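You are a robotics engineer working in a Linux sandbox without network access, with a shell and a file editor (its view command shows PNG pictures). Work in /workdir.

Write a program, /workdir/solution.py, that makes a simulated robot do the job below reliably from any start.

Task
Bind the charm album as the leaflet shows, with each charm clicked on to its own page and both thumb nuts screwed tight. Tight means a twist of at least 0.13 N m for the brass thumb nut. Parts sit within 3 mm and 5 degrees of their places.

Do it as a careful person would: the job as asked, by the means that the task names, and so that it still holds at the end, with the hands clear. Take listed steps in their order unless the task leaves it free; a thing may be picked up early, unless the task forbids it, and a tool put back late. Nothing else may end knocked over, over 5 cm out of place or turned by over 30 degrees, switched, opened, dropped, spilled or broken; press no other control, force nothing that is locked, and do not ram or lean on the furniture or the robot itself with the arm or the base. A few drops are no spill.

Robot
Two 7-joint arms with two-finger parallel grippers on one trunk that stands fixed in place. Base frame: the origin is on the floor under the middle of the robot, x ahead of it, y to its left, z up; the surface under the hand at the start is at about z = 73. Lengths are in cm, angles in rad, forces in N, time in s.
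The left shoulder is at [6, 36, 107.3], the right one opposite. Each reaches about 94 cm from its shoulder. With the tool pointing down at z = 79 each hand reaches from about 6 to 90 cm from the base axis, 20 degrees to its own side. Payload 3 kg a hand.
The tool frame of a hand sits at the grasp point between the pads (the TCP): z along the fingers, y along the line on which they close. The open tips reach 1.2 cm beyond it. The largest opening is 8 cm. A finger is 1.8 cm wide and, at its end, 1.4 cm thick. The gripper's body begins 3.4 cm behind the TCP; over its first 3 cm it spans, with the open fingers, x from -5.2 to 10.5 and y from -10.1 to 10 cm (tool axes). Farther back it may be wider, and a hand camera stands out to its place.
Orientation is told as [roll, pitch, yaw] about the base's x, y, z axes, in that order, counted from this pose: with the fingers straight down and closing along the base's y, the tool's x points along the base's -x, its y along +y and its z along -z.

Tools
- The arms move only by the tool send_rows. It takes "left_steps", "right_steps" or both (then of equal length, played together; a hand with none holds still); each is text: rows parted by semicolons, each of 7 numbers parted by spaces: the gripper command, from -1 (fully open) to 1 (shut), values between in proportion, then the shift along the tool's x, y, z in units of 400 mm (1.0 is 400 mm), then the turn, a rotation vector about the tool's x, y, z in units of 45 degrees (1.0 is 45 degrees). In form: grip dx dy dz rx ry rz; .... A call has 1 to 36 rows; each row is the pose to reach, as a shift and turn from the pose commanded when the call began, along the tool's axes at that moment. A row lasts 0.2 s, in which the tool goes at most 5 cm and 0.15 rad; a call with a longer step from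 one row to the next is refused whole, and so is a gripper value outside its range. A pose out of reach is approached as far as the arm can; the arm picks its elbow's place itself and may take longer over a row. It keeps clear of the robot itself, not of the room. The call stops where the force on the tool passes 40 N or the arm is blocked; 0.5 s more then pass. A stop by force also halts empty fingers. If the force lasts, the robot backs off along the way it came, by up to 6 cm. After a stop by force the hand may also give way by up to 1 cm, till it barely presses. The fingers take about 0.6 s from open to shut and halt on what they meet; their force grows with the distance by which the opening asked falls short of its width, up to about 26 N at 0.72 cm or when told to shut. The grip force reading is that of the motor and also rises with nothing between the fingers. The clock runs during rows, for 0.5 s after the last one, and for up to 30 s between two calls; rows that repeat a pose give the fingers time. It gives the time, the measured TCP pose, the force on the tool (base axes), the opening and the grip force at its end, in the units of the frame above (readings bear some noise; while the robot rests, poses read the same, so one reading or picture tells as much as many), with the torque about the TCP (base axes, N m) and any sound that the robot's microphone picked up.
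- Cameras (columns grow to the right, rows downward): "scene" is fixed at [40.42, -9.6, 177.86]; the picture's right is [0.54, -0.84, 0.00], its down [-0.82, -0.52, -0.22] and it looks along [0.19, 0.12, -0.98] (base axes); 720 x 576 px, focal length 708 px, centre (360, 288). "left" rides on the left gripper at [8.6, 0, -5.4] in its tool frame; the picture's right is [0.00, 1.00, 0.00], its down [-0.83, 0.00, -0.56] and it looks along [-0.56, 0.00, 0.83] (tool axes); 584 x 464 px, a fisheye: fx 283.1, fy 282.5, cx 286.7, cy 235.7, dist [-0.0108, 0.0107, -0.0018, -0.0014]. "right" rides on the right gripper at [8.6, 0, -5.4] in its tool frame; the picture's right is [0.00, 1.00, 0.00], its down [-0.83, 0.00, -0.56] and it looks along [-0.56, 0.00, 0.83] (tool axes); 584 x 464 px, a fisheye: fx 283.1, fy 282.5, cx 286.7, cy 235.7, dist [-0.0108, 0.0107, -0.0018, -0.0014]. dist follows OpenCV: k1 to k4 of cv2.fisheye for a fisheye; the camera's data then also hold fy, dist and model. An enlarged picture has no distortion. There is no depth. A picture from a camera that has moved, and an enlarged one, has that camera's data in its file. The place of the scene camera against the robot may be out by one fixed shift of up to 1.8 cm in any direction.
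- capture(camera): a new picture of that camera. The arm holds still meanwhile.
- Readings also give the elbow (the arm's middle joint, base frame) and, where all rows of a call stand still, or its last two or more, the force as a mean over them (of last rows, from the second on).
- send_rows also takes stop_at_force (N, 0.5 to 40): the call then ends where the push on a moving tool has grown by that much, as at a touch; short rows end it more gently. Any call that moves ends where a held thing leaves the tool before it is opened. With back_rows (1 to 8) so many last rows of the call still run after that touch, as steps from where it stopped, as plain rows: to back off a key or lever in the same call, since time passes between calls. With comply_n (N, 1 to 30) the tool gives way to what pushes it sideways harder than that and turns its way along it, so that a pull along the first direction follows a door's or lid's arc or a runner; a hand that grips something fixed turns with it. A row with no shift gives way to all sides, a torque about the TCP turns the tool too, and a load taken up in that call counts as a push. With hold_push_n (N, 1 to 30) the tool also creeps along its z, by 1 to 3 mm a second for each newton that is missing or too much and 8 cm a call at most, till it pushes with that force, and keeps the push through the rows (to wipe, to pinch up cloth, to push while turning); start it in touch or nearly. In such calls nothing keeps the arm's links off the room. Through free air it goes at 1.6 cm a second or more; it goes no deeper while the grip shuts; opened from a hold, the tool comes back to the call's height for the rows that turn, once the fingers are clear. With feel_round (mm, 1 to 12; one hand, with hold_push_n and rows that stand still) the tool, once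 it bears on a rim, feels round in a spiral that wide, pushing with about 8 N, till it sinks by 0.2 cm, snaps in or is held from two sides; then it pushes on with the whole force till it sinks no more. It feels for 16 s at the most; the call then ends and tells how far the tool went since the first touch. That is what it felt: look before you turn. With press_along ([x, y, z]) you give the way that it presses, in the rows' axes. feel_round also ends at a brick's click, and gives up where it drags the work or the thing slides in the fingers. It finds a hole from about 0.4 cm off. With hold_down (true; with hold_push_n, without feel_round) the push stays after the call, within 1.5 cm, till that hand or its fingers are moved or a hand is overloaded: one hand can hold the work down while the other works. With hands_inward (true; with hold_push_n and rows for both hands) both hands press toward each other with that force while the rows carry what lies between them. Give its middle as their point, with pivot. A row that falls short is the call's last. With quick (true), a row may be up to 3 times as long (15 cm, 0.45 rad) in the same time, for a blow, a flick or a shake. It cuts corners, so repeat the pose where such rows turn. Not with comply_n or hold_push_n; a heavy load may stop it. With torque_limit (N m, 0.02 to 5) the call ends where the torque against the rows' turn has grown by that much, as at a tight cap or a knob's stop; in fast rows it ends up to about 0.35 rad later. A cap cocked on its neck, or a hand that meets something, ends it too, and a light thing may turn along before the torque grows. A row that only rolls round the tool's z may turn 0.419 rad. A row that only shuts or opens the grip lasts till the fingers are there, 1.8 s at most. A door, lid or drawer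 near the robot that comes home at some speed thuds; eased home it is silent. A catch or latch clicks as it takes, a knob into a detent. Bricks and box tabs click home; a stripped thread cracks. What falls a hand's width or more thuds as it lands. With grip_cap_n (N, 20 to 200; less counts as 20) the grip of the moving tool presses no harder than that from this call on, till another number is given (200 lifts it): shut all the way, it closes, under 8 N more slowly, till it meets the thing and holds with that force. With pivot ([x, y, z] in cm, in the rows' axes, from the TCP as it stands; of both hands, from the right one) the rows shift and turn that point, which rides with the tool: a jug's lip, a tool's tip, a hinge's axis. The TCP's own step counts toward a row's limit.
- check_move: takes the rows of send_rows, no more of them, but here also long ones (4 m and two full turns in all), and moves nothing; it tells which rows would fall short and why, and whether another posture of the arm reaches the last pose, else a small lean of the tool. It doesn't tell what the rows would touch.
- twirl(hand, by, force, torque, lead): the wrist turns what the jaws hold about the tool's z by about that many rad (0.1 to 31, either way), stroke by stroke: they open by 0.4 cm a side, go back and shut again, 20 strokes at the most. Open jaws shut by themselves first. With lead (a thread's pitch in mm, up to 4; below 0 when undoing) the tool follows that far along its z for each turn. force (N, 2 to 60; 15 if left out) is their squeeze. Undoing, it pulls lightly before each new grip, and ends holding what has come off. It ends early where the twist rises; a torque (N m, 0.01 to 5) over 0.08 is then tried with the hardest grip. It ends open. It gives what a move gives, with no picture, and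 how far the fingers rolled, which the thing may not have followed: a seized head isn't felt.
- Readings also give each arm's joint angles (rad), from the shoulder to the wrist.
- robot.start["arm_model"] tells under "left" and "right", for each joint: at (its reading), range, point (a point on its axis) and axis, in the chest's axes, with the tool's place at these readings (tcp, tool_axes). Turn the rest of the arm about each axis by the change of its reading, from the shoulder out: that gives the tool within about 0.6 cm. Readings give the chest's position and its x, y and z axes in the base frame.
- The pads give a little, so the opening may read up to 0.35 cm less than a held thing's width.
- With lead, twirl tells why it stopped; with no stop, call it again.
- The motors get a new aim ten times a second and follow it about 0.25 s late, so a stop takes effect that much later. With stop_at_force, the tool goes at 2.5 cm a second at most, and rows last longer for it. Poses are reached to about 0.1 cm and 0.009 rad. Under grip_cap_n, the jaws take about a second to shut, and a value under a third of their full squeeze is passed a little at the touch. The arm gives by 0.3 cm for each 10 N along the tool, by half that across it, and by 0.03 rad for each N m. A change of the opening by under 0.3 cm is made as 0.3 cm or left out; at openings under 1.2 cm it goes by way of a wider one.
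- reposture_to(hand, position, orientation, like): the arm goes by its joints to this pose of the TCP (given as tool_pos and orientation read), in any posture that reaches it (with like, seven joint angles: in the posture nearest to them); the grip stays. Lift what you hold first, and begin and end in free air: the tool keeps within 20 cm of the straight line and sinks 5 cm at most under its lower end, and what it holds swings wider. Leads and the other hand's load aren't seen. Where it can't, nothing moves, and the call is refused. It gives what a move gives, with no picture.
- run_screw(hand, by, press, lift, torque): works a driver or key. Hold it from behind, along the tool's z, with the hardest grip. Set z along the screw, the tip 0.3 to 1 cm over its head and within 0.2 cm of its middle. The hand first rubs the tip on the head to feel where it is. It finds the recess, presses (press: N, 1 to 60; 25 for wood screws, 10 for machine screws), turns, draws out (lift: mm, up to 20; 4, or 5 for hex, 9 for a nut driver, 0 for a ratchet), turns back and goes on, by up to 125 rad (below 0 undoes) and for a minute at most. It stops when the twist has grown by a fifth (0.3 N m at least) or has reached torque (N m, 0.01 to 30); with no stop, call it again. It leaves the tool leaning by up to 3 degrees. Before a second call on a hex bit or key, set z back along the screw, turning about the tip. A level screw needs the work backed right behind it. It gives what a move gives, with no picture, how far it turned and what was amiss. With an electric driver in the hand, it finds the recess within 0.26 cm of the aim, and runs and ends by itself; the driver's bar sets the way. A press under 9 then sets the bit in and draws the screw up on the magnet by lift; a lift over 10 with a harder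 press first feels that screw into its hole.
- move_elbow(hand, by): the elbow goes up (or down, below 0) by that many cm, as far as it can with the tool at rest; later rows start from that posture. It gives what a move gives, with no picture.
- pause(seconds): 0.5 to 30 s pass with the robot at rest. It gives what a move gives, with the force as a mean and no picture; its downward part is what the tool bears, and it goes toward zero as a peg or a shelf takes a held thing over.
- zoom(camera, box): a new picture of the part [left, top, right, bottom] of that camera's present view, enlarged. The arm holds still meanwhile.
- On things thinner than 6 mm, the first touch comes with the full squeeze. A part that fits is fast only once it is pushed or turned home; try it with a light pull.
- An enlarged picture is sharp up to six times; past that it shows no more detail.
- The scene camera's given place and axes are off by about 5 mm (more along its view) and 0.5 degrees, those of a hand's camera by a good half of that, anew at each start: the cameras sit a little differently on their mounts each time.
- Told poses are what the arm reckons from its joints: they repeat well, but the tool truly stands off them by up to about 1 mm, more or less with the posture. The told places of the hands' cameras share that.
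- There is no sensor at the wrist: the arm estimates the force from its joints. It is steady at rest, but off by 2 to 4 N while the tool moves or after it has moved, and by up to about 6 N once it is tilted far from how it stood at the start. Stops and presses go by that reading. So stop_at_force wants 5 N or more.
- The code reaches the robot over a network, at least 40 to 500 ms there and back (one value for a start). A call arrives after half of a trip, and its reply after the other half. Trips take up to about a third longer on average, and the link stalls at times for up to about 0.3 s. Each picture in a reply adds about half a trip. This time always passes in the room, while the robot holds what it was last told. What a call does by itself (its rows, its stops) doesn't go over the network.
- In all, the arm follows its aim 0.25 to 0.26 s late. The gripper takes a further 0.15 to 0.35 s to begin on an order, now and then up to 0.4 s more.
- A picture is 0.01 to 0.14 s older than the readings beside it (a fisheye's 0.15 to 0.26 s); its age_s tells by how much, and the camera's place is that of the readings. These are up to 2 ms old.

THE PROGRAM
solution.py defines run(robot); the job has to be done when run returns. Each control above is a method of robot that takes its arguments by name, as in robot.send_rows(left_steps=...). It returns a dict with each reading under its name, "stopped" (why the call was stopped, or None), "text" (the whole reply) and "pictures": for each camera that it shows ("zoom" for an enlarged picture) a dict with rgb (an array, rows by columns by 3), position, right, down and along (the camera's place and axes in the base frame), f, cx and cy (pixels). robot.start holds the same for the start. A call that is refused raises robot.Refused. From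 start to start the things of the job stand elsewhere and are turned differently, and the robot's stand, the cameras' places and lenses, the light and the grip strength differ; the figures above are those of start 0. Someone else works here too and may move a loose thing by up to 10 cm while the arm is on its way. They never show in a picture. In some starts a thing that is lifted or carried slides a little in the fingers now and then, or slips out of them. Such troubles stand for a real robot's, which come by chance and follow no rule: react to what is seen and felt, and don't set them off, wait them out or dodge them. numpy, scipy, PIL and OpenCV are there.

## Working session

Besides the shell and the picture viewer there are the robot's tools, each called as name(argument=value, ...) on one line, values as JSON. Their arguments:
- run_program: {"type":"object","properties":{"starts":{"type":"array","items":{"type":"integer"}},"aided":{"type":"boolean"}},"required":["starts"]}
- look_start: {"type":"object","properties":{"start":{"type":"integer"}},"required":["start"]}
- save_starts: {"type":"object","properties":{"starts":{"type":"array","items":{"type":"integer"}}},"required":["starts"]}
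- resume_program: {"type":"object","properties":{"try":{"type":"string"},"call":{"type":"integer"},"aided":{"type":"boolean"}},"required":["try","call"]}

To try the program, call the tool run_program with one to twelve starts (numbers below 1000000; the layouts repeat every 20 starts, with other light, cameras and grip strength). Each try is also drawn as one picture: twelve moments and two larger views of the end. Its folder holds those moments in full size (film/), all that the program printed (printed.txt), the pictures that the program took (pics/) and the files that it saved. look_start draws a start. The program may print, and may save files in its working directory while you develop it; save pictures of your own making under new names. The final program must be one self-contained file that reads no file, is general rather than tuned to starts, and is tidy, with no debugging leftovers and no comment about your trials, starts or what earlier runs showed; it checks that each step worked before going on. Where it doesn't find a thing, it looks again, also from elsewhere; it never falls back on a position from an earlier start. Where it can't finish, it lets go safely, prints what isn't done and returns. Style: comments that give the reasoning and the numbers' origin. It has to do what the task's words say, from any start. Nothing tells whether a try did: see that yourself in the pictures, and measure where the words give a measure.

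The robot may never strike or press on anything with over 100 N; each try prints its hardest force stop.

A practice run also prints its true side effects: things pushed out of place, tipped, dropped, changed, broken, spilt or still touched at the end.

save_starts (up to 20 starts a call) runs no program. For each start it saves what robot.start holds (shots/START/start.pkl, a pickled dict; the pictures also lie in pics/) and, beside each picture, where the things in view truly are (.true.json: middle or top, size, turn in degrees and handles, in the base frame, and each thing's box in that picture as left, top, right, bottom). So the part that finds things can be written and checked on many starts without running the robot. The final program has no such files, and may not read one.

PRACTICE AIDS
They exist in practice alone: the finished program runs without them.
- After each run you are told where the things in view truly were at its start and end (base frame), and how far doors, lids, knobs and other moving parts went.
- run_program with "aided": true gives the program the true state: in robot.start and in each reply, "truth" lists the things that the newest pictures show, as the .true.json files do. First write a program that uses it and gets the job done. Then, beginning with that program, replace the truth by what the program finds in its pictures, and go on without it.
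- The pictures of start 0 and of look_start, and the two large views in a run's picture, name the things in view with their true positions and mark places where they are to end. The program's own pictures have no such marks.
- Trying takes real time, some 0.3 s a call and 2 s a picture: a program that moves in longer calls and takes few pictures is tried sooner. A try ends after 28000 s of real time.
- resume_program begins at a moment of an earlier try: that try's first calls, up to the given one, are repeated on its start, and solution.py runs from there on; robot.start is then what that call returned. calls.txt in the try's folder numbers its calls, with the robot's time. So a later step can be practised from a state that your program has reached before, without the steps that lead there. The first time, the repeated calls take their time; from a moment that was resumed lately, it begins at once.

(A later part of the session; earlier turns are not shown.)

```bash
cd /workdir
f(){ grep -vE "^(left_|right_|chest|strokes|fingers|stopped)" $1 | cut -c1-190; }; f runs/016_start102/printed.txt | head -190
```

```text
  24      calibrated left 1.0 1.0 [69.49  2.05 75.19] [-0.32 -0.08  0.03 -0.   -0.    0.01]
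  48      calibrated right 1.0 1.0 [ 60.05 -37.98  75.23] [-0.29  0.13  0.87  0.   -0.   -0.  ]
  48      board [ 71.02 -17.94  74.76] -89.91 True
  48      found thumb nut 1.3 [-0.29  6.07 -0.05] 0.0 True
  48      found thumb nut 1.27 [  7.19 -12.09  -0.05] 0.0 True
  48      found gold ring 0.88 [-41.26  -8.23  -1.3 ] 0.0 True
  48      found purple flower 1.11 [ 22.44 -18.48  -0.33] 89.8 False
  48      found white hexagon 1.29 [-35.36 -15.85  -0.2 ] 0.0 True
  48      found teal sun 1.27 [-30.85 -11.55  -0.2 ] 0.0 True
  48      found red cog 1.21 [26.37 13.18 -0.2 ] 0.0 True
  48      found spine strip 1.29 [-15.89 -16.98  -0.2 ] 0.0 True
  48      found spine strip 1.28 [-35.33  12.44  -0.2 ] 0.0 True
  48      found spine strip 1.27 [-38.01  -2.86  -0.2 ] 0.0 True
  48      found spine strip 1.2 [ -6.94 -16.79  -0.2 ] 0.0 True
  48      found spine strip 1.2 [-5.02  8.61 -0.2 ] 0.0 True
     settle image [0. 0.] reading [0.   0.   0.01] [ 0. -0.  0.]
     settle image [ 0. -0.] reading [ 0.   -0.01  0.  ] [ 0. -0.  0.]
  68 d001 inspected purple flower 0.75 1.0 89.77
     settle image [-0. -0.] reading [0. 0. 0.] [-0. -0. -0.]
  76 d002 sight thumb nut 0.85 [-0.04  0.02  0.  ]
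  76      grasp thumb nut right 2.2 1.76 0.7 [89.99 30.48] 0.0 [ 0.  -0.   0.9] [0. 0. 0.]
  83 d003 held thumb nut 0.86 [ 0.04 -0.01  0.88] [ 0.01 -0.04  0.02  0.11 -0.35  0.  ] 1.67
  83      lay down thumb nut [-0.   -9.5  -0.05] 0.37
  91      leaf 0
     settle image [0. 0.] reading [0.   0.   0.01] [ 0. -0. -0.]
  99 d004 sight spine strip 1.0 [-0.1  -0.01  0.03]
  99      grasp spine strip right 11.92 1.8 0.7 [193.44 131.07] 10.0 [-1.38 -0.    0.81] [0. 0. 0.]
 106 d005 held spine strip 0.95 [-1.37  0.    0.84] [-0.   -0.01 -0.03 -0.48 -0.08  0.26] 1.69
     settle image [0. 0.] reading [ 0.    0.01 -0.01] [-0. -0.  0.]
     settle image [ 0. -0.] reading [0.   0.01 0.  ] [ 0. -0.  0.]
 118 d006 seat 0.92 [ 0.01  0.    0.03  0.03  0.03 -0.06]
 121 d007 held spine strip 1.0 [-1.37  0.    0.84] [-0.   -0.   -0.    0.01 -0.03 -0.02] 1.69
 127      peck [0. 0.] [ 0.   -0.03] 2.23 6.35 2.21 [ 0.6  1.3 -0.5]
 127 d008 held spine strip 0.72 [-1.37  0.    0.84] [-0.    0.   -0.    0.06  0.01  0.01] 1.69
     settle image [-0. -0.] reading [0. 0. 0.] [-0. -0. -0.]
 135 d009 seated spine strip 0.85 [ 0.05 -0.01  0.05  0.22  0.01  0.63]
     settle image [-0. -0.] reading [0.   0.01 0.  ] [0. 0. 0.]
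 143 d010 sight blue page 0.93 [ 0.   -0.04  0.05]
 143      grasp blue page right 3.69 5.8 0.7 [90.06 42.45] 0.03 [5.3  0.   0.55] [0. 0. 0.]
 149 d011 held blue page 0.88 [ 5.37 -0.    0.55] [ 0.07  0.   -0.    0.21 -0.29  0.05] 5.72
 156 d012 seat 0.97 [ 0.03  0.01  0.01  0.16 -0.02 -0.07]
 160 d013 held blue page 0.95 [ 5.37 -0.    0.55] [-0.   -0.   -0.   -0.01  0.03  0.01] 5.72
 164      peck [0. 0.] [0.05 0.04] 4.63 5.55 1.78 [-0.3  0.5  0.1]
 168      rock 0.2 [-0.05 -0.06 -0.04] 4.39 None [-0.6  1.9 -1.3]
 170      rocked 1.8
 170 d014 held blue page 0.84 [5.37 0.   0.55] [ 0.   -0.    0.    0.04  0.    0.02] 5.72
 176 d015 seated blue page 0.91 [-0.08 -0.01  0.05 -0.02  0.24  0.14]
 185 d016 sight gold ring 0.34 [-0.08  0.   -0.  ]
 193 d017 inspected gold ring 0.73 0.76 89.7
 199 d018 sight gold ring 0.86 [ 0.01  0.01 -0.  ]
 199      grasp gold ring left 16.35 2.4 0.7 [-92.63 -35.16] 21.31 [-0.   -0.    1.05] [0. 0. 0.]
 205 d019 held gold ring 1.0 [-0.03 -0.    0.97] [-0.09  0.   -0.    0.29  0.23 -0.  ] 2.09
 205      lay down gold ring [-10.   -6.5  -0.2] 29.93
Trying again: the gold ring has to be taken anew to go on the album.
 225 d020 inspected gold ring 1.0 0.98 0.0
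 236 d021 sight gold ring 1.0 [0.05 0.01 0.01]
 236      grasp gold ring right 2.4 2.4 0.7 [89.87 19.2 ] 0.02 [0.   0.   0.95] [0. 0. 0.]
 242 d022 held gold ring 0.9 [-0.03 -0.    1.07] [ 0.    0.03 -0.12  0.43 -0.09 -0.01] 2.03
 249 d023 seat 0.78 [-0.    0.01  0.05  0.13 -0.06  0.02]
 253 d024 held gold ring 0.94 [-0.06 -0.    1.09] [ 0.    0.03 -0.03  0.23 -0.14  0.  ] 2.03
 256      peck [0. 0.] [0.03 0.  ] -0.02 0.65 -0.4 [-0.6  0.8  0.6]
 256 d025 held gold ring 1.0 [-0.06 -0.    1.08] [-0.   -0.01  0.01  0.08  0.04  0.  ] 2.03
 260      push 19 stopped in row 8 (right hand): the force on the tool changed by as much as was asked; the commanded pose now lies on the row's line, as far along as the tool got ['snap'] [
 264 d026 seated gold ring 0.99 [ 0.14  0.1  -0.02  0.03  0.29 -0.  ]
 264      leaf 1
 268 d027 sight spine strip 1.0 [ 0.   -0.02  0.03]
 268      grasp spine strip right 3.92 5.8 0.7 [ 31.79 -40.57] 0.04 [0.  0.  0.9] [0. 0. 0.]
 275 d028 held spine strip 1.0 [-0.01 -0.01  0.89] [ 0.01 -0.01  0.01 -0.25 -0.48 -0.25] 5.72
 282 d029 seat 0.95 [ 0.01  0.    0.05  0.05 -0.03  0.09]
 285 d030 held spine strip 1.0 [-0.01 -0.01  0.89] [-0.    0.   -0.   -0.03 -0.01 -0.01] 5.72
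 291      peck [0. 0.] [0.02 0.06] 0.86 5.25 0.92 [-0.1  1.   0.2]
 291 d031 held spine strip 0.86 [-0.   -0.01  0.89] [-0.    0.   -0.   -0.26 -0.02 -0.37] 5.72
 296 d032 seated spine strip 0.87 [-0.06  0.02 -0.   -0.01  0.42  0.26]
 300 d033 sight yellow page 1.0 [ 0.03 -0.01  0.04]
 300      grasp yellow page right 3.29 5.8 0.7 [90.14 10.89] 10.0 [ 5.22  0.   -0.27] [0. 0. 0.]
 306 d034 held yellow page 0.96 [ 5.23  0.02 -0.28] [ 0.01 -0.02  0.01  0.21 -0.11 -0.14] 5.72
 312 d035 seat 0.89 [-0.06  0.09 -0.04  0.09 -0.03 -0.31]
 316 d036 held yellow page 0.96 [ 5.22  0.02 -0.28] [-0.    0.   -0.   -0.04  0.02 -0.03] 5.72
 320      peck [0. 0.] [0.01 0.01] 4.42 4.45 0.69 [-1.6  1.4 -0.6]
 322      peck [0.15 0.  ] [-0.02 -0.05] 4.51 4.45 0.69 [-0.6  0.5  0. ]
 326      peck [-0.15  0.  ] [-0.02  0.09] 0.66 4.45 0.69 [-0.8  1.4 -2.1]
 326 d037 held yellow page 0.88 [ 5.24  0.03 -0.28] [ 0.02 -0.01  0.    0.17  0.01  0.07] 5.72
 332 d038 seated yellow page 0.91 [-0.06 -0.17  0.05 -0.09  0.17  0.3 ]
 339 d039 sight purple flower 0.82 [-0.12 -0.01 -0.03]
 339      grasp purple flower right 14.89 2.54 0.7 [  4.28 -35.31] 29.68 [ 0.   -0.    0.85] [0. 0. 0.]
 345 d040 held purple flower 0.98 [-0.13 -0.01  0.77] [-0.13  0.04 -0.07  0.34  0.28 -3.49] 2.36
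 345      lay down purple flower [10.  -8.  -0.2] 20.13
Trying again: the purple flower has to be taken anew to go on the album.
 362 d041 inspected purple flower 0.64 0.98 0.0
 367 d042 sight purple flower 0.8 [-0.02 -0.08  0.04]
 367      grasp purple flower right 2.4 2.54 0.7 [56.29  3.44] 0.03 [0.   0.   0.95] [0. 0. 0.]
 373 d043 held purple flower 0.91 [-0.04 -0.01  0.93] [ 0.04  0.    0.02  0.92 -0.05  0.86] 2.29
 379 d044 seat 0.83 [-0.01 -0.01 -0.02  0.09  0.22  0.01]
 383 d045 held purple flower 0.88 [-0.03 -0.01  0.93] [-0.   -0.   -0.    0.   -0.    0.16] 2.29
 387      peck [0. 0.] [0.02 0.02] 0.16 0.65 -0.4 [0.6 0.6 0.8]
 387 d046 held purple flower 0.87 [-0.04 -0.01  0.93] [ 0.01  0.   -0.01  0.21  0.05  0.31] 2.29
 390      push 19 stopped in row 9 (right hand): the force on the tool changed by as much as was asked; the commanded pose now lies on the row's line, as far along as the tool got ['snap'] [
 395 d047 seated purple flower 0.96 [ 0.01  0.06  0.17  0.38  0.21 -0.33]
 395      leaf 2
 399 d048 sight spine strip 1.0 [-0.02 -0.06  0.04]
 399      grasp spine strip right 2.88 5.8 0.7 [ -0.64 -80.85] 0.04 [0.  0.  0.9] [0. 0. 0.]
 406 d049 held spine strip 1.0 [0.01 0.   0.92] [-0.01  0.   -0.02 -0.33  0.25 -0.06] 5.72
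 413 d050 seat 0.96 [-0.01 -0.09  0.01 -0.   -0.02  0.52]
 416 d051 held spine strip 1.0 [ 0.01 -0.    0.92] [-0.   -0.   -0.    0.03 -0.03  0.02] 5.72
 420      peck [0. 0.] [0.05 0.06] 3.23 4.15 0.05 [-0.4 -0.2 -0.7]
 424      rock 0.2 [-0.06 -0.07 -0.03] 3.0 None [-0.9  0.6 -0.5]
 427      rocked 0.06
 427 d052 held spine strip 0.81 [ 0.02 -0.    0.92] [-0.01 -0.    0.    0.13  0.    0.15] 5.72
 433 d053 seated spine strip 0.89 [-0.02  0.01  0.01  0.17  0.49  0.1 ]
 437 d054 sight green page 1.0 [-0.03  0.    0.02]
 437      grasp green page right 1.8 5.8 0.7 [90.12 41.58] 0.03 [5.3  0.   0.55] [0. 0. 0.]
 444 d055 held green page 0.97 [ 5.34 -0.01  0.6 ] [ 0.04  0.01 -0.05 -0.28  0.21  0.14] 5.72
 450 d056 seat 0.88 [-0.05  0.12 -0.04  0.02 -0.04 -0.47]
 454 d057 held green page 0.96 [ 5.34 -0.01  0.6 ] [ 0.   -0.   -0.    0.08  0.02 -0.03] 5.72
 459      peck [0. 0.] [-0.09  0.02] 0.65 3.35 0.61 [-0.7  0.7 -0.6]
 459 d058 held green page 0.85 [ 5.34 -0.01  0.6 ] [ 0.    0.    0.   -0.1   0.01 -0.  ] 5.72
 464 d059 seated green page 0.93 [ 0.02 -0.09  0.02  0.03  0.2   0.14]
 469 d060 sight white hexagon 1.0 [-0.   -0.04  0.  ]
 469      grasp white hexagon right 2.4 2.34 0.7 [111.16  18.78] 0.02 [-0.    0.    0.95] [0. 0. 0.]
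 475 d061 held white hexagon 0.98 [-0.06 -0.    1.03] [ 0.03  0.05 -0.08  0.28 -0.33 -0.07] 2.11
 483 d062 seat 0.87 [-0.03  0.01 -0.03  0.35  0.23 -0.01]
 486 d063 held white hexagon 0.98 [-0.08  0.    1.04] [ 0.01  0.02 -0.02  0.18 -0.04  0.06] 2.11
 490      peck [0. 0.] [ 0.03 -0.05] 0.07 0.65 -0.4 [ 1.  -0.8  2.1]
 490 d064 held white hexagon 0.92 [-0.08 -0.    1.04] [-0.   -0.    0.    0.04  0.31  0.08] 2.11
 494      push 19 stopped in row 9 (right hand): the force on the tool changed by as much as was asked; the commanded pose now lies on the row's line, as far along as the tool got ['snap'] [
 498 d065 seated white hexagon 1.0 [ 0.08  0.14  0.03 -0.09  0.24  0.35]
 498      leaf 3
 509 d066 sight spine strip 1.0 [ 0.03 -0.01 -0.02]
 509      grasp spine strip left 6.85 5.8 0.7 [-126.63  -67.22] 20.03 [0.4  0.   1.05] [0. 0. 0.]
 515 d067 held spine strip 0.99 [0.43 0.   0.99] [ 0.04 -0.    0.05 -0.12  0.27 -0.09] 5.71
Trying again: the left arm fell short of its goal.
Trying again: the left arm fell short of its goal.
 520      lay down spine strip [-8.  -9.5 -0.2] 0.29
Trying again: the spine strip has to be taken anew to go on the album.
 538 d068 sight spine strip 1.0 [-0.03 -0.03  0.03]
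 538      grasp spine strip right 3.2 5.8 0.7 [90.15 19.87] 9.96 [0.   0.   1.05] [0. 0. 0.]
 544 d069 held spine strip 1.0 [ 0.07 -0.    1.02] [-0.06 -0.    0.05 -0.21 -0.36 -0.08] 5.72
 550 d070 seat 0.95 [ 0.04 -0.07  0.02  0.02 -0.03  0.18]
 553 d071 held spine strip 0.91 [ 0.06 -0.    1.02] [ 0.   -0.   -0.    0.17 -0.08  0.16] 5.72
 557      peck [0. 0.] [ 0.03 -0.05] 2.12 3.05 0.05 [0.4 0.6 1.1]
 561      rock 0.2 [-0.01  0.02 -0.03] 1.89 None [-0.4  0.3 -1.1]
 563      rocked 0.09
 563 d072 held spine strip 0.77 [0.08 0.   1.01] [-0.01  0.    0.01 -0.44  0.11 -0.44] 5.72
 569 d073 seated spine strip 0.91 [ 0.    0.07 -0.01  0.04  0.58  0.48]
 580 d074 sight pink page 0.94 [ 0.02 -0.01  0.  ]
 580      grasp pink page left 11.32 5.8 0.7 [-90.45 -24.11] 11.19 [-5.22 -0.    1.72] [0. 0. 0.]
 586 d075 held pink page 0.92 [-5.27  0.03  1.66] [ 0.04  0.02  0.07 -0.57  0.01  0.25] 5.69
Trying again: the left arm fell short of its goal.
Trying again: the left arm fell short of its goal.
 590      lay down pink page [-10.    -9.5   -0.45] 5.57
Trying again: the pink page has to be taken anew to go on the album.
Trying again: the left arm fell short of its goal.
 614 d076 inspected pink page 0.9 0.92 0.0
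 619 d077 sight pink page 0.99 [0.02 0.01 0.03]
 619      grasp pink page right 3.0 5.8 0.7 [90.5  14.51] 0.02 [5.3 0.  1.1] [0. 0. 0.]
 625 d078 held pink page 0.96 [5.35 0.03 1.11] [ 0.05 -0.03 -0.01 -0.05  0.32 -0.3 ] 5.71
 631 d079 seat 0.94 [-0.    0.07 -0.04  0.06  0.   -0.13]
 634 d080 held pink page 0.97 [5.36 0.03 1.11] [ 0.01  0.   -0.    0.02  0.03 -0.  ] 5.71
 638      peck [0. 0.] [ 0.01 -0.07] 1.37 2.25 0.1 [-0.5  0.2 -0.1]
 642      rock 0.2 [ 0.01 -0.02 -0.03] 1.14 None [-0.9  0.7 -0.9]
 644      rocked 0.15
 644 d081 held pink page 0.89 [5.36 0.03 1.11] [-0.    0.    0.   -0.    0.03 -0.  ] 5.71
 649 d082 seated pink page 0.93 [-0.02 -0.02  0.05  0.06  0.29  0.14]
 654 d083 sight teal sun 0.85 [-0.02 -0.   -0.01]
 654      grasp teal sun right 2.4 2.8 0.7 [83.3  -4.18] 0.01 [-0.    0.    0.95] [0. 0. 0.]
 660 d084 held teal sun 0.85 [-0.07 -0.    0.95] [ 0.04  0.06 -0.   -0.15 -0.47  0.06] 2.45
 668 d085 seat 0.81 [ 0.02  0.02 -0.03  0.16  0.33  0.01]
 671 d086 held teal sun 0.82 [-0.09 -0.    0.96] [ 0.    0.01 -0.01  0.08 -0.02 -0.03] 2.45
 675      peck [0. 0.] [ 0.08 -0.01] 0.02 0.65 -0.4 [0.5 0.6 5.9]
 675 d087 held teal sun 0.84 [-0.07 -0.    0.95] [-0.01 -0.01  0.01  0.02  0.03  0.06] 2.45
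 678      push 19 stopped in row 9 (right hand): the force on the tool changed by as much as was asked; the commanded pose now lies on the row's line, as far along as the tool got ['snap'] [
 683 d088 seated teal sun 0.97 [ 0.08  0.1  -0.06 -0.07  0.24  0.11]
 683      leaf 4
 693 d089 sight spine strip 1.0 [-0.03 -0.04  0.02]
 693      grasp spine strip left 9.1 1.8 0.7 [-3.53 55.01] 20.01 [0.4  0.   1.05] [0. 0. 0.]
 700 d090 held spine strip 1.0 [0.44 0.   1.03] [ 0.    0.05  0.01 -0.35 -0.42  0.93] 1.69
Trying again: the left arm fell short of its goal.
Trying again: the left arm fell short of its goal.
 704      lay down spine strip [-6.  -9.5 -0.2] 0.55
Trying again: the left arm fell short of its goal.
 706      lay down spine strip [-10.   -8.   -0.2] 0.55
Trying again: the spine strip has to be taken anew to go on the album.
 724 d091 sight spine strip 1.0 [ 0.01 -0.05  0.03]
 724      grasp spine strip right 5.62 1.8 0.7 [ -29.42 -100.57] 0.0 [0.  0.  0.9] [0. 0. 0.]
 731 d092 held spine strip 1.0 [ 0.06 -0.    0.84] [-0.    0.06  0.06 -0.37  0.29  0.29] 1.69
 737 d093 seat 0.96 [ 0.07 -0.08  0.03  0.03 -0.    0.26]
 740 d094 held spine strip 0.96 [ 0.05 -0.    0.85] [ 0.   -0.01 -0.01  0.01 -0.07 -0.09] 1.69
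 745      peck [0. 0.] [-0.02 -0.04] 0.1 1.95 0.05 [-0.9  1.5 -0.2]
 745 d095 held spine strip 0.89 [ 0.06 -0.    0.85] [-0.    0.01  0.    0.05  0.05 -0.03] 1.69
 749 d096 seated spine strip 0.81 [ 0.07 -0.01 -0.01 -0.31  0.13 -0.12]
```

```bash
cd /workdir; f(){ grep -vE "^(left_|right_|chest|strokes|fingers|stopped)" $1 | cut -c1-230; }; f runs/016_start102/printed.txt | sed -n 191,250p; cat show.py; head -5 runs/016_start102/calls.txt; cat runs/016_start102/calls.txt | awk 'NR>=395 && NR<=425' | cut -c1-200
```

```text
 754 d097 sight black page 0.98 [0.   0.   0.14]
 754      grasp black page right 1.32 5.8 0.7 [90.1  42.08] 0.04 [5.3  0.   0.55] [0. 0. 0.]
 761 d098 held black page 0.97 [5.38 0.02 0.56] [ 0.08 -0.02 -0.01  0.13 -0.57 -0.17] 5.72
 767 d099 seat 1.0 [ 0.    0.03  0.04  0.07 -0.01 -0.13]
 771 d100 held black page 0.99 [5.39 0.02 0.56] [ 0.01 -0.01 -0.    0.08  0.03  0.02] 5.72
 774      peck [0. 0.] [-0.    0.04] 0.55 1.15 0.5 [-0.4  1.1 -0.6]
 774 d101 held black page 0.89 [5.39 0.02 0.56] [ 0.    0.   -0.   -0.1  -0.   -0.03] 5.72
 780 d102 seated black page 0.91 [-0.03  0.    0.04 -0.01  0.48  0.05]
 785 d103 sight red cog 0.84 [0.01 0.02 0.02]
 785      grasp red cog right 3.93 2.78 0.7 [ -0.18 -39.14] 10.03 [0.  0.  1.1] [0. 0. 0.]
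 791 d104 held red cog 0.77 [-0.06 -0.    1.11] [ 0.05 -0.03  0.   -0.6   0.12 -0.56] 2.5
 798 d105 seat 0.81 [-0.01 -0.03  0.06 -0.05  0.32  0.02]
 801 d106 held red cog 0.77 [-0.08 -0.01  1.13] [ 0.02 -0.01 -0.02 -0.09 -0.01  0.05] 2.5
 805      peck [0. 0.] [0.01 0.07] 0.04 0.65 -0.4 [-0.9  0.7  0.8]
 805 d107 held red cog 0.75 [-0.09 -0.01  1.13] [ 0.01 -0.01 -0.    0.19 -0.24  0.17] 2.5
 809      push 19 stopped in row 10 (right hand): the force on the tool changed by as much as was asked; the commanded pose now lies on the row's line, as far along as the tool got ['snap'] [ 0.15  0.01 -0.1 ] [0.  0.4 2.5]
 813 d108 seated red cog 0.92 [-0.05 -0.07  0.06  0.14 -0.04  0.06]
 813      nut [-5.3 -2. ]
 817 d109 sight thumb nut 0.92 [0.01 0.01 0.01]
 817      grasp thumb nut right 2.2 1.76 0.7 [ 30.   -33.01] 0.0 [-0.   0.   0.9] [0. 0. 0.]
 824 d110 held thumb nut 1.0 [0.05 0.   0.9 ] [-0.04 -0.02  0.    0.18 -0.28 -0.  ] 1.64
 830 d111 seat 0.99 [-0.   -0.04  0.05 -0.    0.01  0.08]
 833 d112 held thumb nut 1.0 [ 0.05 -0.    0.9 ] [ 0.   -0.   -0.01 -0.09  0.05 -0.  ] 1.64
 837      peck [0. 0.] [-0.04  0.05] 0.05 0.37 -0.4 [-1.6 -0.1 -0.1]
 837 d113 held thumb nut 1.0 [ 0.06 -0.01  0.9 ] [-0.01 -0.01  0.01 -0.14  0.16  0.  ] 1.64
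Trying again: the right arm refused twirl: the controller broke the call off; the robot may have moved.
 898 d114 sight thumb nut 0.87 [-0.09 -0.16 -0.  ]
 898      grasp thumb nut right 2.2 1.76 0.7 [75.05  9.84] 0.0 [0.  0.  0.9] [0. 0. 0.]
 905 d115 held thumb nut 0.93 [-0.09 -0.01  0.95] [-0.08  0.03 -0.05  0.67  1.74  0.07] 1.66
 910 d116 seat 0.22 [-0.36  0.43  0.14 -0.    0.    0.79]
Trying again: the place for the thumb nut can't be made out.
 915 d117 seat 0.15 [ 0.25  0.5   0.13 -0.   -0.    2.84]
Trying again: the place for the thumb nut can't be made out.
 915      lay down thumb nut [-10.    -6.5   -0.05] 0.24
Trying again: the right arm was stopped on its way: stopped in row 5 (right hand): the force on the tool passed its limit at 40 N (the readings are from after the stop); the commanded pose is now the measured one.
 920      lay down thumb nut [-10.    -6.5   -0.05] 0.24
Trying again: the right arm was stopped on its way: stopped in row 3 (right hand): the force on the tool passed its limit at 55 N (the readings are from after the stop); the commanded pose is now the measured one.
Giving up: the right arm was stopped on its way: stopped in row 3 (right hand): the force on the tool passed its limit at 55 N (the readings are from after the stop); the commanded pose is now the measured one.
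 924      lay down thumb nut [-10.    -6.5   -0.05] 0.24
Trying again: the right arm was stopped on its way: stopped in row 2 (right hand): the force on the tool passed its limit at 40 N (the readings are from after the stop); the commanded pose is now the measured one.
 928      lay down thumb nut [-10.    -6.5   -0.05] 0.24
Trying again: the right arm was stopped on its way: stopped in row 3 (right hand): the force on the tool passed its limit at 40 N (the readings are from after the stop); the commanded pose is now the measured one.
 931      lay down thumb nut [-10.    -6.5   -0.05] 0.24
Trying again: the right arm was stopped on its way: stopped in row 2 (right hand): the force on the tool passed its limit at 40 N (the readings are from after the stop); the commanded pose is now the measured one.
 935      lay down thumb nut [-10.    -6.5   -0.05] 0.24
Trying again: the right arm was stopped on its way: stopped in row 3 (right hand): the force on the tool passed its limit at 54 N (the readings are from after the stop); the commanded pose is now the measured one.
 939      lay down thumb nut [-10.    -6.5   -0.05] 0.24
Trying again: the right arm was stopped on its way: stopped in row 3 (right hand): the force on the tool passed its limit at 40 N (the readings are from after the stop); the commanded pose is now the measured one.
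The hands are not clear: the right arm was stopped on its way: stopped in row 3 (right hand): the force on the tool passed its limit at 40 N (the readings are from after the stop); the commanded pose is now the measured one.
Not done: thumb nut, thumb nut.
import sys,glob,cv2,numpy as np
# show.py RUN n n n ... : montage of debug pictures
d=glob.glob('/workdir/runs/'+sys.argv[1]+'*')[0]; ims=[]
for n in sys.argv[2:]:
    f=glob.glob(d+'/d%03d_*.jpg'%int(n))[0]; im=cv2.imread(f)
    for k in range(0,im.shape[1],584):
        t=im[:,k:k+584].copy(); t=cv2.copyMakeBorder(t,0,584-t.shape[0],0,584-t.shape[1],0); cv2.putText(t,f.split('/')[-1][:-4],(4,20),0,.7,(0,0,255),2); ims.append(t)
c=4 if len(ims)>6 or len(ims)==4 else min(3,len(ims)); ims+=[ims[0]*0]*(-len(ims)%c)
M=np.vstack([np.hstack(ims[i:i+c]) for i in range(0,len(ims),c)]); s=min(1,1560/M.shape[1])
cv2.imwrite('/workdir/v/a.png',cv2.resize(M,None,fx=s,fy=s,interpolation=cv2.INTER_AREA))
1 1.6 s send_rows
2 3.7 s send_rows
3 4.1 s capture
4 4.6 s capture
5 8.2 s send_rows
395 791.5 s send_rows
396 791.9 s zoom
397 795.7 s send_rows
398 796.1 s zoom
399 798.2 s send_rows
400 798.6 s zoom
401 801.4 s send_rows
402 801.8 s zoom
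403 805.5 s send_rows
404 805.8 s zoom
405 809.3 s send_rows
406 811.6 s send_rows
407 813.7 s send_rows
408 814.1 s zoom
409 817.6 s send_rows
410 818.1 s zoom
411 819.8 s send_rows
412 821.7 s send_rows
413 824.5 s send_rows
414 824.9 s zoom
415 828.0 s send_rows
416 828.4 s zoom
417 830.5 s send_rows
418 830.9 s zoom
419 833.9 s send_rows
420 834.3 s zoom
421 837.8 s send_rows
422 838.2 s zoom
423 890.4 s send_rows
424 896.4 s send_rows
425 898.4 s send_rows
```

View /workdir/runs/016_start102/film.png

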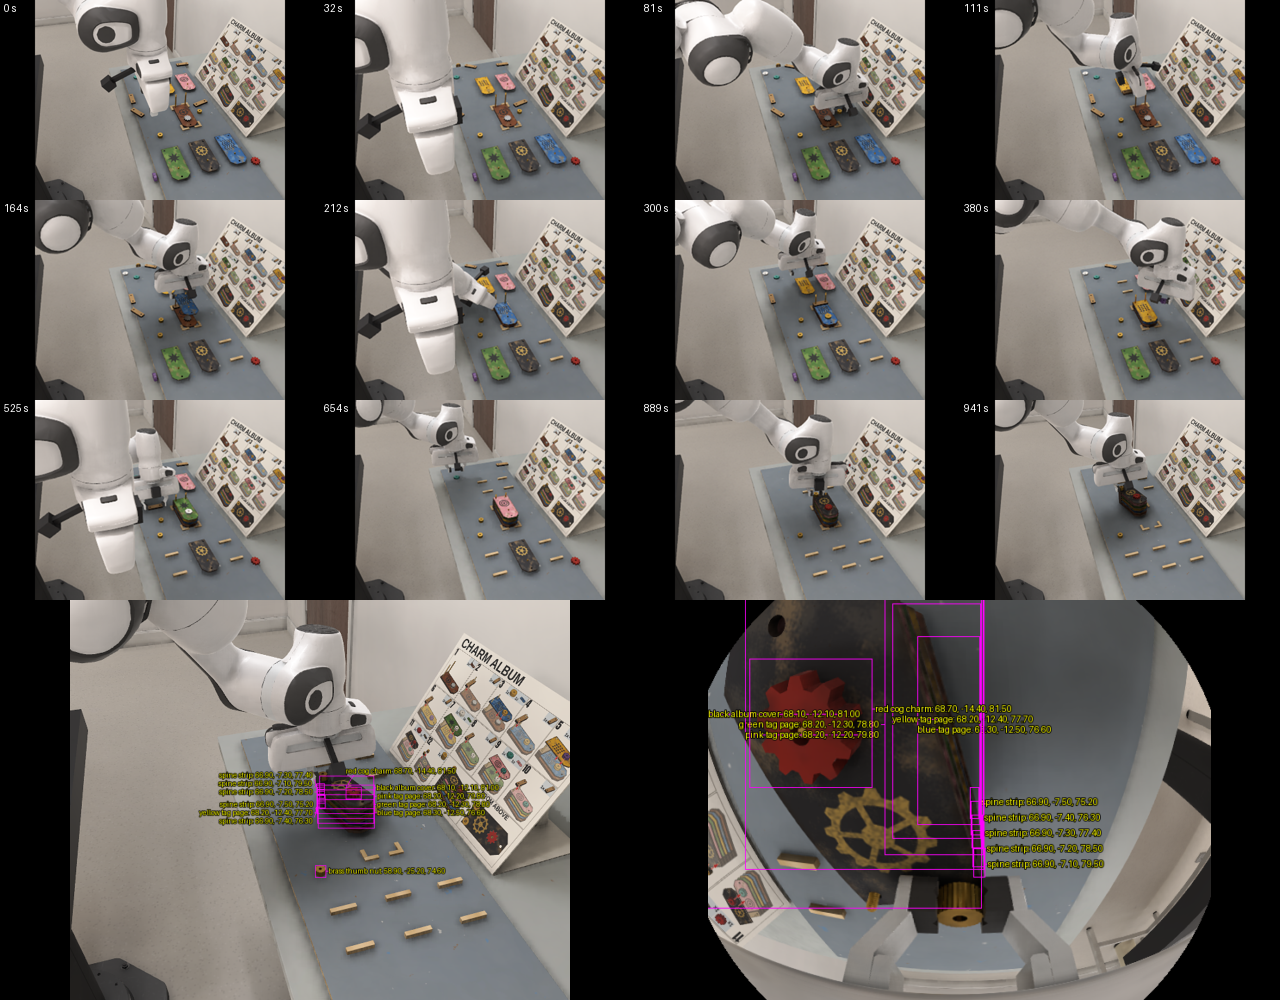

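```bash
cd /workdir; f(){ grep -vE "^(left_|right_|chest|strokes|fingers|stopped)" $1 | grep -vE "settle|d[0-9]+ (held|seat) " | cut -c1-150; }; f runs/016_start104/printed.txt
```

```text
  19      calibrated left 0.99 1.0 [64.41  7.05 75.12] [-0.17  0.08 -0.36  0.    0.   -0.  ]
  37      calibrated right 1.0 0.99 [ 55.   -32.99  75.16] [ 0.06  0.31  0.44  0.   -0.   -0.  ]
  37      board [ 65.92 -12.98  74.69] -89.68 True
  37      found thumb nut 1.1 [ 20.27 -18.96  -0.76] 84.52 False
  37      found thumb nut 1.01 [-4.06  8.68 -0.05] 0.0 True
  37      found gold ring 0.98 [-8.09  6.97 -0.28] 7.57 False
  37      found purple flower 1.29 [35.71  3.67 -0.2 ] 0.0 True
  37      found white hexagon 1.19 [-36.91   5.83  -0.2 ] 0.0 True
  37      found teal sun 1.22 [-35.66   0.66  -0.2 ] 0.0 True
  37      found red cog 0.76 [40.16 -6.93  0.53] 43.29 False
  37      found spine strip 1.29 [-31.58 -16.93  -0.2 ] 0.0 True
  37      found spine strip 1.25 [-30.71   9.02  -0.2 ] 0.0 True
  37      found spine strip 1.24 [-16.95  -8.62  -0.2 ] 0.0 True
  37      found spine strip 1.06 [ 2.95 -7.62 -0.2 ] 0.0 True
  37      found spine strip 1.05 [  4.54 -17.54  -0.2 ] 0.0 True
  55 d001 inspected red cog 0.81 0.98 47.46
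  64 d002 inspected thumb nut 0.96 0.88 89.96
  74 d003 inspected gold ring 1.0 0.98 0.0
  80 d004 sight thumb nut 0.83 [0.02 0.02 0.  ]
  80      grasp thumb nut right 2.23 1.76 0.7 [120.01  53.41] 0.0 [ 0.  -0.   0.9] [0. 0. 0.]
  86      lay down thumb nut [-8.   -8.   -0.05] 0.14
  94      leaf 0
  99 d006 sight spine strip 0.01 [-0.    0.09  0.  ]
 105 d007 inspected spine strip 0.04 0.0 0.0
 112 d008 seek spine strip
 112      found spine strip 1.27 [ 10.81 -13.4   -0.2 ] 0.0 True
 118 d009 inspected spine strip 1.0 0.43 0.0
 122 d010 sight spine strip 1.0 [ 0.01 -0.    0.04]
 122      grasp spine strip right 5.34 5.8 0.7 [95.78 36.17] 0.04 [ 0.  -0.   0.9] [0. 0. 0.]
 140      peck [0. 0.] [-0.   -0.01] 2.05 6.35 2.03 [0.9 1.2 0. ]
 145 d015 seated spine strip 0.85 [-0.01  0.03 -0.01  0.1   0.29 -0.51]
 149 d016 sight blue page 0.91 [-0.02 -0.03  0.05]
 149      grasp blue page right 3.68 5.8 0.7 [90.   38.01] 0.03 [5.3  0.   0.55] [0. 0. 0.]
 165      peck [0. 0.] [0.03 0.04] 4.55 5.55 1.89 [-1.6  0.8  1.3]
 169      rock 0.2 [ 0.02 -0.04 -0.03] 4.32 None [-1.4  2.1 -0.8]
 171      rocked 1.91
 176 d021 seated blue page 0.87 [-0.   -0.02 -0.03  0.02  0.12  0.88]
 179 d022 sight gold ring 1.0 [0.   0.02 0.  ]
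 179      grasp gold ring right 2.4 2.4 0.7 [74.9   4.97] 0.02 [-0.    0.    0.95] [0. 0. 0.]
 195      peck [0. 0.] [0.   0.02] 0.03 0.65 -0.4 [1.3 0.6 3.2]
 197      push 19 stopped in row 9 (right hand): the force on the tool changed by as much as was asked; the commanded pose now lies on the row's line,
 201 d027 seated gold ring 1.0 [ 0.04  0.04 -0.03 -0.08  0.2   0.  ]
 201      leaf 1
 204 d028 sight spine strip 1.0 [0.19 0.03 0.02]
 204      grasp spine strip right 3.91 5.8 0.7 [102.29  33.92] 0.04 [0.  0.  0.9] [0. 0. 0.]
 223      peck [0. 0.] [-0.01 -0.03] 0.94 5.25 0.96 [-0.3 -0.5  1.5]
 227 d033 seated spine strip 0.88 [ 0.01 -0.02 -0.02  0.07  0.39  0.15]
 237 d034 sight yellow page 0.93 [ 0.13  0.04 -0.02]
 237      grasp yellow page left 2.28 5.8 0.7 [-89.93 -22.89] 0.15 [-5.3  -0.    0.55] [0. 0. 0.]
 255      peck [0. 0.] [-0.02  0.01] 0.71 4.45 0.66 [ 0.4 -0.2  1.1]
 260 d039 seated yellow page 0.91 [-0.04  0.    0.04 -0.05  0.29  0.08]
 269 d040 sight purple flower 0.71 [ 0.01 -0.02  0.03]
 269      grasp purple flower right 2.4 2.6 0.7 [50.62 16.88] 0.03 [-0.    0.    0.95] [0. 0. 0.]
 287      peck [0. 0.] [0.05 0.01] 0.11 0.65 -0.4 [-0.2 -0.2  3.5]
 290      push 19 stopped in row 9 (right hand): the force on the tool changed by as much as was asked; the commanded pose now lies on the row's line,
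 293 d045 seated purple flower 0.96 [ 0.03 -0.07  0.12  0.13  0.36 -1.59]
 293      leaf 2
 302 d046 sight spine strip 1.0 [0.1  0.05 0.03]
 302      grasp spine strip left 2.73 5.8 0.7 [-29.93  37.2 ] 0.02 [-0.   0.   0.9] [0. 0. 0.]
 321      peck [0. 0.] [-0.02  0.01] 0.0 4.15 0.05 [ 0.2 -0.2  2.5]
 325 d051 seated spine strip 0.86 [-0.   -0.03 -0.01 -0.04 -0.51 -0.08]
 335 d052 sight green page 1.0 [-0.02  0.05  0.01]
 335      grasp green page right 1.78 5.8 0.7 [89.99 35.37] 0.03 [5.3  0.   0.55] [0. 0. 0.]
 352      peck [0. 0.] [0.06 0.03] 0.54 3.35 0.59 [-0.5  1.1 -0.3]
 357 d057 seated green page 0.93 [-0.04  0.02 -0.06 -0.01  0.17  0.22]
 365 d058 sight white hexagon 0.82 [ 0.19  0.11 -0.02]
 365      grasp white hexagon left 4.16 2.34 0.7 [-50.97   4.21] 9.99 [-0.   0.   1.1] [0. 0. 0.]
 382      peck [0. 0.] [ 0.08 -0.05] -0.04 0.65 -0.4 [ 0.4 -0.6  2.9]
 385      push 19 stopped in row 10 (left hand): the force on the tool changed by as much as was asked; the commanded pose now lies on the row's line,
 389 d063 seated white hexagon 1.0 [ 0.05 -0.05 -0.06  0.45 -0.1   0.08]
 389      leaf 3
 400 d064 sight spine strip 1.0 [0.17 0.01 0.01]
 400      grasp spine strip right 2.47 5.8 0.7 [ 15.33 -67.53] 0.05 [-0.   0.   0.9] [0. 0. 0.]
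 418      peck [0. 0.] [-0.  0.] 0.0 3.05 0.05 [ 0.  -1.4  1.8]
 422 d069 seated spine strip 0.88 [ 0.02  0.02 -0.04  0.1   0.42 -0.11]
 431 d070 sight pink page 0.92 [ 0.14 -0.   -0.02]
 431      grasp pink page left 1.41 5.8 0.7 [-89.92 -25.73] 0.14 [-5.3   0.    0.55] [0. 0. 0.]
 448      peck [0. 0.] [0.01 0.02] 0.63 2.25 0.65 [ 1.3 -0.1  0.2]
 453 d075 seated pink page 0.93 [ 0.    0.05 -0.02 -0.04  0.56 -0.1 ]
 457 d076 sight teal sun 0.83 [ 0.15  0.07 -0.02]
 457      grasp teal sun left 3.81 2.7 0.7 [-57.28  -0.06] 9.98 [0.  0.  1.1] [0. 0. 0.]
 475      peck [0. 0.] [ 0.02 -0.06] 0.08 0.65 -0.4 [ 0.5 -1.1  2.6]
 478      push 19 stopped in row 9 (left hand): the force on the tool changed by as much as was asked; the commanded pose now lies on the row's line, 
 481 d081 seated teal sun 0.94 [-0.05  0.03 -0.03 -0.16 -0.11 -0.28]
 481      leaf 4
 486 d082 sight spine strip 1.0 [ 0.17  0.04 -0.  ]
 486      grasp spine strip left 4.54 5.8 0.7 [ 9.3  68.89] 0.02 [0.6 0.  0.9] [0. 0. 0.]
 503      peck [0. 0.] [-0.03 -0.03] 0.02 1.95 0.05 [ 0.  -0.5  2. ]
 507 d087 seated spine strip 0.93 [-0.   -0.03  0.02 -0.01  0.15  0.04]
 517 d088 sight black page 0.99 [-0.04 -0.01  0.1 ]
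 517      grasp black page right 1.33 5.8 0.7 [90.03 36.96] 0.04 [5.3  0.   0.55] [0. 0. 0.]
 533      peck [0. 0.] [0.02 0.  ] 0.54 1.15 0.49 [ 0.1 -0.4  3.2]
 538 d093 seated black page 0.91 [ 0.01  0.03 -0.05  0.14  0.43 -0.12]
 542 d094 sight red cog 0.94 [ 0.03 -0.08 -0.01]
 542      grasp red cog right 6.66 2.73 0.7 [85.01 58.72] 29.6 [-0.2 -0.   1.1] [0. 0. 0.]
 547      lay down red cog [10.  -8.  -0.2] 1.29
Trying again: the red cog has to be taken anew to go on the album.
 559 d096 sight red cog 0.86 [-0.03 -0.06  0.01]
 559      grasp red cog right 2.4 2.78 0.7 [61.99  3.04] 0.02 [ 0.   -0.    0.95] [0. 0. 0.]
 575      peck [0. 0.] [-0.03 -0.03] 0.11 0.65 -0.4 [-0.8  0.5  3.4]
 578      push 19 stopped in row 10 (right hand): the force on the tool changed by as much as was asked; the commanded pose now lies on the row's line
 582 d101 seated red cog 0.98 [ 0.    0.06  0.03 -0.02  0.13 -0.01]
 582      nut [-5.3 -2. ]
 592 d102 sight thumb nut 0.93 [-0.04  0.04  0.  ]
 592      grasp thumb nut left 2.2 1.76 0.7 [-74.99   8.34] 0.0 [-0.   0.   0.9] [0. 0. 0.]
 607      peck [0. 0.] [-0.01 -0.  ] 0.05 0.37 -0.4 [0.4 0.8 1.7]
 670 d107 twirl None 18.68 [ 0.01 -0.03  0.79] 0.93 2.67 time: 670.9
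 733 d108 twirl None 34.38 [-0.1  -0.03  0.59] 0.93 2.79 time: 733.1
 775 d109 twirl the twist at the wrist rose to the torque asked for 37.59 [-0.05  0.06  0.48] 0.93 2.76 time: 775.3
 780 d110 nut 0.84 [ 0.02 -0.09  0.05 -0.02  0.03 -1.12]
 780      nut [-5.3  2. ]
 789 d111 sight thumb nut 0.82 [-0.03 -0.01 -0.06]
 789      grasp thumb nut right 13.23 1.76 0.7 [ -0.71 -49.34] 20.11 [-0.   -0.    0.65] [0. 0. 0.]
 794      lay down thumb nut [ 10.   -11.    -0.05] 29.93
Trying again: the thumb nut has to be taken anew to go on the album.
 806 d113 inspected thumb nut 0.9 0.94 0.0
 809 d114 sight thumb nut 0.85 [0.02 0.03 0.  ]
 809      grasp thumb nut right 2.2 1.76 0.7 [59.87  0.2 ] 0.0 [0.  0.  0.9] [0. 0. 0.]
 825      peck [0. 0.] [ 0.06 -0.  ] 0.04 0.37 -0.4 [-1.1  0.2  0.3]
 888 d119 twirl None 18.5 [-0.1   0.05  0.72] 0.8 2.67 time: 888.5
 951 d120 twirl None 34.21 [-0.02 -0.09  0.33] 0.8 2.79 time: 951.0
 988 d121 twirl the twist at the wrist rose to the torque asked for 38.78 [-0.02 -0.07  0.35] 0.8 2.79 time: 988.6
 993 d122 nut 0.67 [0.05 0.01 0.01 0.21 0.06 0.39]
The album is bound and both nuts are tight.
```

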